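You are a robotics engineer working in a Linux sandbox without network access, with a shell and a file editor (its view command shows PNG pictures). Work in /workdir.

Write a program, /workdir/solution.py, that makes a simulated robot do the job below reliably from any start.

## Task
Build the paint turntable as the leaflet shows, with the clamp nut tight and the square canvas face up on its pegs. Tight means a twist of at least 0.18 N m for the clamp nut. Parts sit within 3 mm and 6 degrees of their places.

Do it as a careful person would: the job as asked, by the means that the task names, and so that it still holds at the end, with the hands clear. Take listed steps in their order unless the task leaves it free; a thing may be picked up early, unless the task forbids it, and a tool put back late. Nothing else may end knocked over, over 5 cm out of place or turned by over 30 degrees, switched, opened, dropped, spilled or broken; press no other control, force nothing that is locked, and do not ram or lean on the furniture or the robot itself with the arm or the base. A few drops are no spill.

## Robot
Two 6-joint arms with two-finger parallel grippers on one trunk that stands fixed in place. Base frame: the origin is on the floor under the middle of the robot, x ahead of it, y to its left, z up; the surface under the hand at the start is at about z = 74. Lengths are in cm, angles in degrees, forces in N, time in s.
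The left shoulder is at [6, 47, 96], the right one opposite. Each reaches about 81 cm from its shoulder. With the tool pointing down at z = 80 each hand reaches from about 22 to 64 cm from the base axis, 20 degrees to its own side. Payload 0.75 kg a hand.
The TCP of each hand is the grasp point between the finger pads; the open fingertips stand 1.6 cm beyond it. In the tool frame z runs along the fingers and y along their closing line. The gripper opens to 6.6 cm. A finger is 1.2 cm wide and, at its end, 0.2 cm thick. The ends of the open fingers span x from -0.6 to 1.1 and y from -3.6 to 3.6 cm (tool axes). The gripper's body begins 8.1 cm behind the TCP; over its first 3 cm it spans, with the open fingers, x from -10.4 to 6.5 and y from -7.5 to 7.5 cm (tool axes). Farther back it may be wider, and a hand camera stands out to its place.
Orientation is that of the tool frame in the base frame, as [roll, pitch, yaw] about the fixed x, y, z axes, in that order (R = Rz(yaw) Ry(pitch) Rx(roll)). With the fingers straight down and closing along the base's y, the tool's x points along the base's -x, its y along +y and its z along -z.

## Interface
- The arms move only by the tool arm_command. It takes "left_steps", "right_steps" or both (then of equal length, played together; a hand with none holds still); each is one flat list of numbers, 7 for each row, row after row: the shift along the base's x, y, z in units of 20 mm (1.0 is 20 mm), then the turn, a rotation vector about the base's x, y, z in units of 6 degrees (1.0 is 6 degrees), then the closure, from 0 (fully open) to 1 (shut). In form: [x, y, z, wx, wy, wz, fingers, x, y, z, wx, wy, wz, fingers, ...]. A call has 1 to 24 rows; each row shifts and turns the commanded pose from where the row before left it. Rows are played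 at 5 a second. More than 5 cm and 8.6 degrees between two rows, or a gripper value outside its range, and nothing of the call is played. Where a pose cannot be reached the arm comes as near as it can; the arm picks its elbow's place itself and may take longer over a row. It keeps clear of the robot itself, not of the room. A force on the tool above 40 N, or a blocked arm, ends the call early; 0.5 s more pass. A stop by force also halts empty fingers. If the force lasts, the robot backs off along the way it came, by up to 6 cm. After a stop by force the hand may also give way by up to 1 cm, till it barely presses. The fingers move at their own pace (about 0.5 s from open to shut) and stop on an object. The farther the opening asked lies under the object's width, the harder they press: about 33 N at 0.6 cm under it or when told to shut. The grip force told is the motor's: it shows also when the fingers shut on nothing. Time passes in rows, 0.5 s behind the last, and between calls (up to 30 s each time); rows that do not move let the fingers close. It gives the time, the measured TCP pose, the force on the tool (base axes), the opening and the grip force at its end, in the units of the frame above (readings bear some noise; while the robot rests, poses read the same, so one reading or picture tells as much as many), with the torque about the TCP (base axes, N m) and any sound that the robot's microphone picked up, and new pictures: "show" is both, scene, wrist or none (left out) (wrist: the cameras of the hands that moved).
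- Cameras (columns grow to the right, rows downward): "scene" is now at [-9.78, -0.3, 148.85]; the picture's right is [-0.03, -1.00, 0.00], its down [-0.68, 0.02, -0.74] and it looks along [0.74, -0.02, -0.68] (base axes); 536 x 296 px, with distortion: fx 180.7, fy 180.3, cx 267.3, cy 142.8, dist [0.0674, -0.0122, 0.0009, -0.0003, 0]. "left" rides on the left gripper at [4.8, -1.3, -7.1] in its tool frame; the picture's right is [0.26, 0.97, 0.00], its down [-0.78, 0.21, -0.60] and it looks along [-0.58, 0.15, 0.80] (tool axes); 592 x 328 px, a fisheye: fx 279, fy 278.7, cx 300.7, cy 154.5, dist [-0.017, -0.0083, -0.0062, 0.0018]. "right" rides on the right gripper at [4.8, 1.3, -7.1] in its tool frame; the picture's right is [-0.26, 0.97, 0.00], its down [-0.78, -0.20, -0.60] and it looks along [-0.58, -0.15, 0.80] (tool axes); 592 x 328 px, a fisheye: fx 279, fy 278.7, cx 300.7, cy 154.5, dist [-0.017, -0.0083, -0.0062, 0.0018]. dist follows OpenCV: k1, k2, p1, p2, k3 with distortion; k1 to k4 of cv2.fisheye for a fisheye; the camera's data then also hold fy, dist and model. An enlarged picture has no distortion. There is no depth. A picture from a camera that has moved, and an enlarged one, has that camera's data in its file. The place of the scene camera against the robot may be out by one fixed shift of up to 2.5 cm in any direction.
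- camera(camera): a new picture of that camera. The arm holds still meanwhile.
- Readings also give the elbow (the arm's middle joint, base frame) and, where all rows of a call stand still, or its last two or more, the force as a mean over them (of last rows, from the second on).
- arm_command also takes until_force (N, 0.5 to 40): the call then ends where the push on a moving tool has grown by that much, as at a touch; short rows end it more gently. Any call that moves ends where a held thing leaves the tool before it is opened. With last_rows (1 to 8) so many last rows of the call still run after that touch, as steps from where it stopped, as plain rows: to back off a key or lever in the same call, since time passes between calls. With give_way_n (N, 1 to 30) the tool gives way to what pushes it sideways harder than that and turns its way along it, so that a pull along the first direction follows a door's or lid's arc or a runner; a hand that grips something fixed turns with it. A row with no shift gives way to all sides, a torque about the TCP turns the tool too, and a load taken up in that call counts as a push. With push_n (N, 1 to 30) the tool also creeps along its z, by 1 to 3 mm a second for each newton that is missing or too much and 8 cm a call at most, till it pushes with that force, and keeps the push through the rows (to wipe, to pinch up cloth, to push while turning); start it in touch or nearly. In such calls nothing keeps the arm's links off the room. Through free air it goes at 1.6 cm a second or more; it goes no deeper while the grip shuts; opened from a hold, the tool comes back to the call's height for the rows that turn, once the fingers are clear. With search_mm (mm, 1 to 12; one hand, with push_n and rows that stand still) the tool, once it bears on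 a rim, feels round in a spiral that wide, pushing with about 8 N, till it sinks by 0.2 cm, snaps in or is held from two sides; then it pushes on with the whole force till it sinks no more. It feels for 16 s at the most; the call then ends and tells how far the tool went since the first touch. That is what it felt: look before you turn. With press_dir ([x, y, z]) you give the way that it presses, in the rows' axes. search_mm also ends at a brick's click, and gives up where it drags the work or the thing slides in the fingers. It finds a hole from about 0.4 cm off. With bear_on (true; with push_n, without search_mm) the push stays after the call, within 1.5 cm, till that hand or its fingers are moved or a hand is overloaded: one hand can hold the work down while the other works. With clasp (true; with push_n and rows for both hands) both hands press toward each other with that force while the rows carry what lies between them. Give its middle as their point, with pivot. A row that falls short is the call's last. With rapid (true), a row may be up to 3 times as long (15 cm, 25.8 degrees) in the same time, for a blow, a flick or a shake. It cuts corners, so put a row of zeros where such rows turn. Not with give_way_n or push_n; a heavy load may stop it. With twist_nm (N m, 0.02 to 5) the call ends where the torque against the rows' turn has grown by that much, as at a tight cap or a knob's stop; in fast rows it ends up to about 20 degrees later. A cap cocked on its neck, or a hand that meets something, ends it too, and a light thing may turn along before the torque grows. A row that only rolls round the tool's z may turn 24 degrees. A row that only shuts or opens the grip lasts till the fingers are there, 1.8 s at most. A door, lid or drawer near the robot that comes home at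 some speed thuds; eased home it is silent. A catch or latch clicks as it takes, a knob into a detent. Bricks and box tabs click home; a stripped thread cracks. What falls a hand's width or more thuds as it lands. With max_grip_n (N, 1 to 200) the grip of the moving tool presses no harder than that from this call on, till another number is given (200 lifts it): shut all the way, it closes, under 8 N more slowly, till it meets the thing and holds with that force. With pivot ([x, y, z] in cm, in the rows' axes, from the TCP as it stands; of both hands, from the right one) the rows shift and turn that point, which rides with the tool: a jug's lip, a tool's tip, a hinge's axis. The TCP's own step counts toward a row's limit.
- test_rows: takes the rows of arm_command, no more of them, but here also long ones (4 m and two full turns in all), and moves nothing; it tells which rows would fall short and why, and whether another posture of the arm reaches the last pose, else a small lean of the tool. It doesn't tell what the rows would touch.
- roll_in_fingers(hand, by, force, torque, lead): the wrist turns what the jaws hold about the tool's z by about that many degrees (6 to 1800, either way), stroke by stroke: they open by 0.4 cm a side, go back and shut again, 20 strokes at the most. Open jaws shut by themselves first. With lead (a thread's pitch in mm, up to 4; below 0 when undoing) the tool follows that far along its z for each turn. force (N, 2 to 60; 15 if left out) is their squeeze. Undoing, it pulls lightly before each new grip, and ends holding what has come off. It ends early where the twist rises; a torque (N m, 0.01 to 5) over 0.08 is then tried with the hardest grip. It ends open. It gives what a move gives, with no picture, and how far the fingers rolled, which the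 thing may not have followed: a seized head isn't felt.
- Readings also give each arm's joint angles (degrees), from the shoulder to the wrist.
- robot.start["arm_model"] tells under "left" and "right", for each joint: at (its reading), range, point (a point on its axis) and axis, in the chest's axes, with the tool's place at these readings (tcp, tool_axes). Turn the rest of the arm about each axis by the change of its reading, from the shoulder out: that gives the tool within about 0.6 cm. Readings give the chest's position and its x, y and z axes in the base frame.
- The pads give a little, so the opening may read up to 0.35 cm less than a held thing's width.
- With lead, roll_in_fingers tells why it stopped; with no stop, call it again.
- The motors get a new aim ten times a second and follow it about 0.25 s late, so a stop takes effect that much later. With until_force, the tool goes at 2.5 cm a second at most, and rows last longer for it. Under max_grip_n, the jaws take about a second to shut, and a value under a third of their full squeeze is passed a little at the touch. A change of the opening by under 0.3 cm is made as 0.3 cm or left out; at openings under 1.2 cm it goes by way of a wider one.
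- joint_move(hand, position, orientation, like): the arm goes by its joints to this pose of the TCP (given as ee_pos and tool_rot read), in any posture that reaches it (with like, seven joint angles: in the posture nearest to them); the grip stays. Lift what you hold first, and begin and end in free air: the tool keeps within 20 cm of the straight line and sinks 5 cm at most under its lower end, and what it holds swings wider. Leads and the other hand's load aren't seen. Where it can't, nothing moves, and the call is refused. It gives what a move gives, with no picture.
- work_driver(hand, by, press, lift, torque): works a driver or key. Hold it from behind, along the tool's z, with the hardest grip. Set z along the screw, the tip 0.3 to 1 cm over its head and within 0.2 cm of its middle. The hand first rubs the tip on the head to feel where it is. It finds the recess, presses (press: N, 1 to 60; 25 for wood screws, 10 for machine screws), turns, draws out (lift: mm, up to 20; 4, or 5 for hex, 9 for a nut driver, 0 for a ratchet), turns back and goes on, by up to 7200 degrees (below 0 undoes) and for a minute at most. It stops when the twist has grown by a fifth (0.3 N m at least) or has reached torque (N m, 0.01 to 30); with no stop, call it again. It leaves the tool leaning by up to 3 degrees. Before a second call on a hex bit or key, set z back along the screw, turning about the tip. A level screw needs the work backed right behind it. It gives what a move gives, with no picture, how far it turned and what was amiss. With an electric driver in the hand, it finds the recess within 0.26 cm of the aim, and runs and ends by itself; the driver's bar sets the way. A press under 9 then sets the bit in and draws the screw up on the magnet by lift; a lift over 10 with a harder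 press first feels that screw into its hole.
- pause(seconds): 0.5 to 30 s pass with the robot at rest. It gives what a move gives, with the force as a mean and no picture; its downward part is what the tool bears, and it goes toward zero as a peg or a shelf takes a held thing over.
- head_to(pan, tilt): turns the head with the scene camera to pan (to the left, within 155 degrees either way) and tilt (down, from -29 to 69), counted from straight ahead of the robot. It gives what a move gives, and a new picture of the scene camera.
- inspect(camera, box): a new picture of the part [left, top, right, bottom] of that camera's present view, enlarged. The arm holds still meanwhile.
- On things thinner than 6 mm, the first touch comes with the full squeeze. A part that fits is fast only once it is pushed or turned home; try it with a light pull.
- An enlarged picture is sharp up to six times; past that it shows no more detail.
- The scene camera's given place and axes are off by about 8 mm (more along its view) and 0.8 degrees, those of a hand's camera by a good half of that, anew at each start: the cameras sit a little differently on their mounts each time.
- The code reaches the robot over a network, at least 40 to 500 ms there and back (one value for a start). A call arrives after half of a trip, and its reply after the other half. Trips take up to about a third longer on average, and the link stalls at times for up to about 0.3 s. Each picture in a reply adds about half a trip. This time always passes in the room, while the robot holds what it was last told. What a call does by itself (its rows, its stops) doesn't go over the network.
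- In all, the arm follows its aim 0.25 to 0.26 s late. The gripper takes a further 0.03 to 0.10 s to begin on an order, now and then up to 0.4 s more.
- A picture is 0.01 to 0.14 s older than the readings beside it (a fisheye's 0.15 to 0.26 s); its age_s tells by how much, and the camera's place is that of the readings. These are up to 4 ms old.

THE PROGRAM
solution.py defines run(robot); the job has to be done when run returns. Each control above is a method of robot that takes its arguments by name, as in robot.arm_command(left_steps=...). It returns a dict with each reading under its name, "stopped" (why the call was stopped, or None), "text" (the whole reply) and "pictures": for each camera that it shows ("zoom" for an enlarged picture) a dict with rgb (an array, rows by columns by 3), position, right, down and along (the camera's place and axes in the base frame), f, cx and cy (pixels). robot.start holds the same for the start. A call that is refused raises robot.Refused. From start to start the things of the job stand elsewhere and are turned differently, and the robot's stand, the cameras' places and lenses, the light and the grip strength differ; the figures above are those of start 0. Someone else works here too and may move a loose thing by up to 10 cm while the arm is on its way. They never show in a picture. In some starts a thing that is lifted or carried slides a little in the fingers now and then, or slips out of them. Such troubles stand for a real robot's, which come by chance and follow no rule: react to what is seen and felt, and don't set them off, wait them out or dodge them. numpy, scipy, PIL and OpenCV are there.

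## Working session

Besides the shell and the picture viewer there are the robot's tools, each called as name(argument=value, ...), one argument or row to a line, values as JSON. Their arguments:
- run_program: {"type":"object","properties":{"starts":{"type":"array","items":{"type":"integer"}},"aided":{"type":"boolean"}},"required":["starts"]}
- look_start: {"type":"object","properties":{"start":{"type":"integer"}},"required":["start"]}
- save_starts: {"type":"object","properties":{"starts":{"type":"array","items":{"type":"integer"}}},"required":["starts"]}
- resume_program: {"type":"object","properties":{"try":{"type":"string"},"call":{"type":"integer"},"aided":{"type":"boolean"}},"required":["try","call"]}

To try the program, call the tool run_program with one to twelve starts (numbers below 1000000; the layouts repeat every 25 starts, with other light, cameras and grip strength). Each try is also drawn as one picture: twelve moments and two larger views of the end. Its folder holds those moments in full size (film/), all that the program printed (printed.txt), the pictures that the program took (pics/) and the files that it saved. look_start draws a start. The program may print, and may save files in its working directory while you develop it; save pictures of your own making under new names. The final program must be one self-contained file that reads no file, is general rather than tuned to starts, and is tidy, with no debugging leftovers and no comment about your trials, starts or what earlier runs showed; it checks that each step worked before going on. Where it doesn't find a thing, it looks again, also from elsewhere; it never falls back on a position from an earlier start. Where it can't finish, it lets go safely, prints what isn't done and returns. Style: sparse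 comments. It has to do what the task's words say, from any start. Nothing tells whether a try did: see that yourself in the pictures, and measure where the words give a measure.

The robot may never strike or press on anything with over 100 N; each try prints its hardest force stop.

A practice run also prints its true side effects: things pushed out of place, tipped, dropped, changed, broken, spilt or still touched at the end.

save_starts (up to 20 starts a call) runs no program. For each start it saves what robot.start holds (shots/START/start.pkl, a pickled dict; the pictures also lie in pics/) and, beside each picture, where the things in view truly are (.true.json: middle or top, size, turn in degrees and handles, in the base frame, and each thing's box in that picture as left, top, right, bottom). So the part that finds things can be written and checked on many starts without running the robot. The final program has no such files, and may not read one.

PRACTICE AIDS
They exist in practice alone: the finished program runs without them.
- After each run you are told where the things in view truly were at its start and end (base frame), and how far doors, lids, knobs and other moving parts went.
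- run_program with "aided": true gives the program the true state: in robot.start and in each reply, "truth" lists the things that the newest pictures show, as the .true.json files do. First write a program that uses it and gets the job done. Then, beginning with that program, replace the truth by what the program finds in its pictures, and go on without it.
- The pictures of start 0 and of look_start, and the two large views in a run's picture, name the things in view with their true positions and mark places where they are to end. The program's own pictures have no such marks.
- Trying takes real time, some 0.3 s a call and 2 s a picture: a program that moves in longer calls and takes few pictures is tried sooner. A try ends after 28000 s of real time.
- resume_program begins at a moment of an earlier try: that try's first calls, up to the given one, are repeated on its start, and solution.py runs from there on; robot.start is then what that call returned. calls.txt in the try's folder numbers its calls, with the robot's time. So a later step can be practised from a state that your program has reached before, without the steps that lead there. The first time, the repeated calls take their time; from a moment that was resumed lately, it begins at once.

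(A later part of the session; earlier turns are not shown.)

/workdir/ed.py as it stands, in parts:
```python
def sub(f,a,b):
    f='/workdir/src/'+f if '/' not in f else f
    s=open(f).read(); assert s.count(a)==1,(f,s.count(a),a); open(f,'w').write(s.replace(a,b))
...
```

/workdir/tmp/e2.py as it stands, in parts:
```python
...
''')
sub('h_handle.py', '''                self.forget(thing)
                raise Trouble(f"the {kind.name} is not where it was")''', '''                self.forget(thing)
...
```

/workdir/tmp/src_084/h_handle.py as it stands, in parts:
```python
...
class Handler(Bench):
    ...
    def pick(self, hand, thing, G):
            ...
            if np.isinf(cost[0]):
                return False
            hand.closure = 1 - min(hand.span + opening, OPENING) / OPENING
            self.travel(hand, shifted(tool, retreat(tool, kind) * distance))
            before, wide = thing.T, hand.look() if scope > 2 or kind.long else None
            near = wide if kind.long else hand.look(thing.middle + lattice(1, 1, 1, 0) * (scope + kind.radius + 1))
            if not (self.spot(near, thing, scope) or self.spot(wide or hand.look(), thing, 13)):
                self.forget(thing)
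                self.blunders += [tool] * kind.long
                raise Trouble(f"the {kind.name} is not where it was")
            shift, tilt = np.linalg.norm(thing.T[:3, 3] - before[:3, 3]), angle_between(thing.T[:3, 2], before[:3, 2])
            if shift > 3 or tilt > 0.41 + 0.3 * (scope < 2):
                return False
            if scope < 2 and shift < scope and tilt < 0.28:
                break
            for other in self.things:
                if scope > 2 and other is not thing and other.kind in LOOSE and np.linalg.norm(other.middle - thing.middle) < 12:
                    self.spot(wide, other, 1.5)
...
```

View /workdir/tmp/m.png

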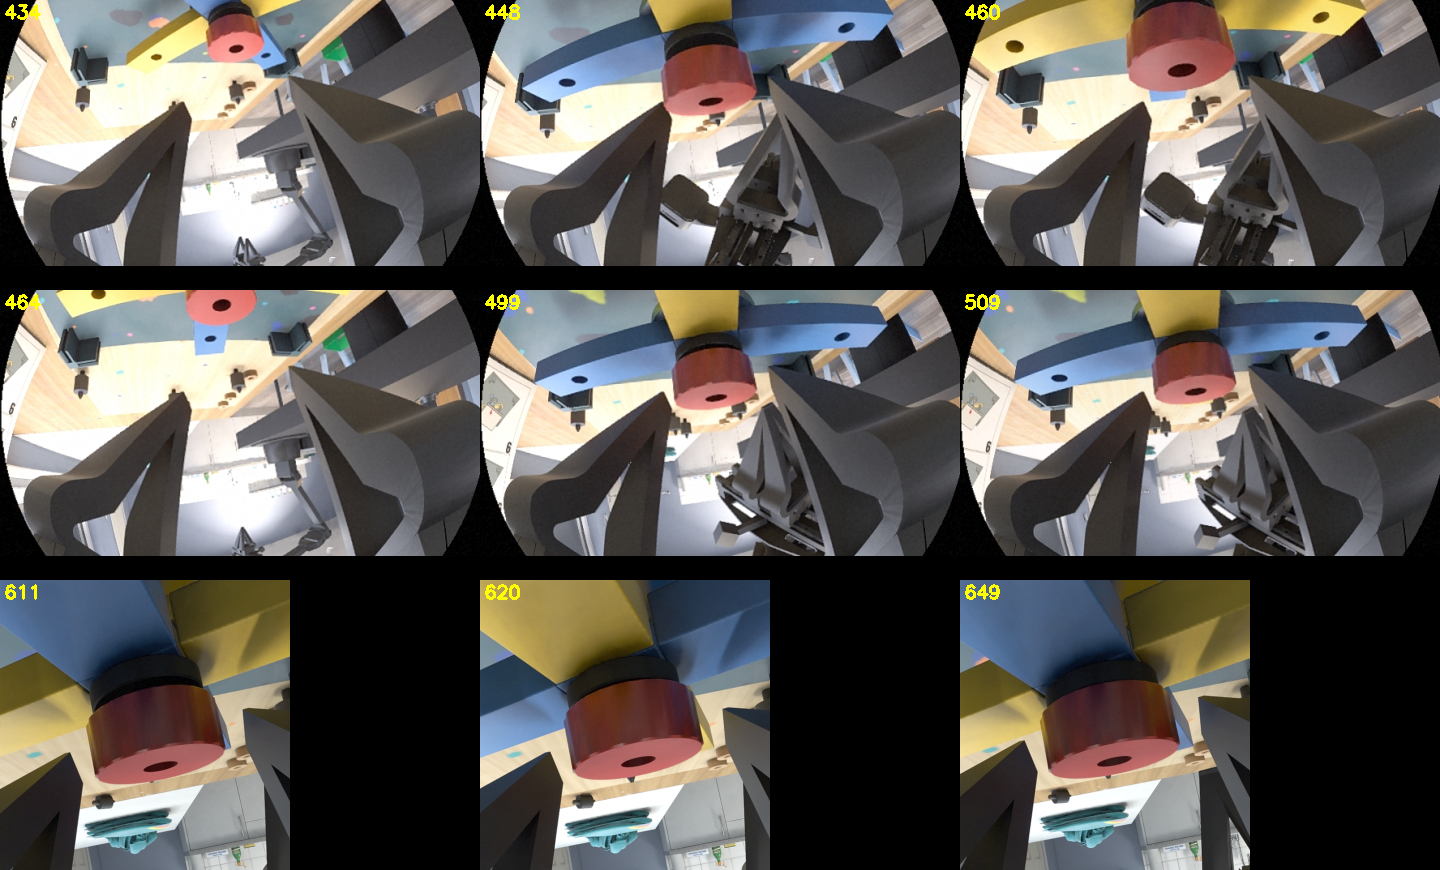

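```bash
cd /workdir; python - <<'EOF'
from ed import *
sub('h_handle.py', '''                self.blunders += [tool] * kind.long
''', '')
EOF
python build.py; diff runs/086_start340/solution.py solution.py; python tools/names.py solution.py | grep -v "unused local"
mkdir -p /tmp/chk && cp solution.py /tmp/chk/ && cd /tmp/chk && python -c "
import solution as s
print('imports alone; run:', callable(s.run), {type(k.long).__name__ for k in s.LOOSE})"
cd /workdir; grep -n "open(\|pickle\|truth\|imwrite\|#dev\|/workdir" solution.py; grep -n "print(" solution.py; grep -n "^import\|^from" solution.py; cp solution.py tmp/sol_final.py
```

```text
2660 lines
1581d1580
<                 self.blunders += [tool] * kind.long
unused globals ['POST_MODEL', 'face', 'filled', 'grasp', 'height', 'run']
unused methods []
unused attrs set()
longest line 144
imports alone; run: True {'bool'}
946:    """One arm, moved in true poses: `zero` holds what its joint readings lack of the truth."""
2610:                print("Setback:", trouble)
2660:    print("Not done: " + "; ".join(undone) + "." if undone else "The turntable is built.")
2:import collections
3:import copy
4:import itertools
6:import cv2
7:import numpy as np
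8:from scipy.optimize import least_squares
9:from scipy.spatial import ConvexHull
10:from scipy.spatial.transform import Rotation
```

```bash
cd /tmp/chk && python -c "
import solution as s, numpy as np
print({k.name: isinstance(k.long, np.bool_) for k in list(s.LOOSE)+[s.WALL,s.CANVAS]})"; cd /workdir; for w in POST_MODEL face filled grasp; do echo $w $(grep -cw $w solution.py); done; grep -n "blunders" solution.py | cut -c1-120; cmp solution.py /tmp/chk/solution.py && echo same
```

```text
{'thrust bearing': True, 'hub': True, 'yellow arm': True, 'blue arm': True, 'washer': True, 'clamp nut': True, 'peg': True, 'wall': True, 'canvas': True}
POST_MODEL 2
face 2
filled 2
grasp 18
1190:        self.ghosts, self.blunders, self.spent = [], [], []
1548:            cost[i] += sum(2 for B in self.blunders if np.linalg.norm(offset(tools[i], B) / np.repeat([3, 25 * DEG]
1598:            self.blunders.append(tool)
same
```

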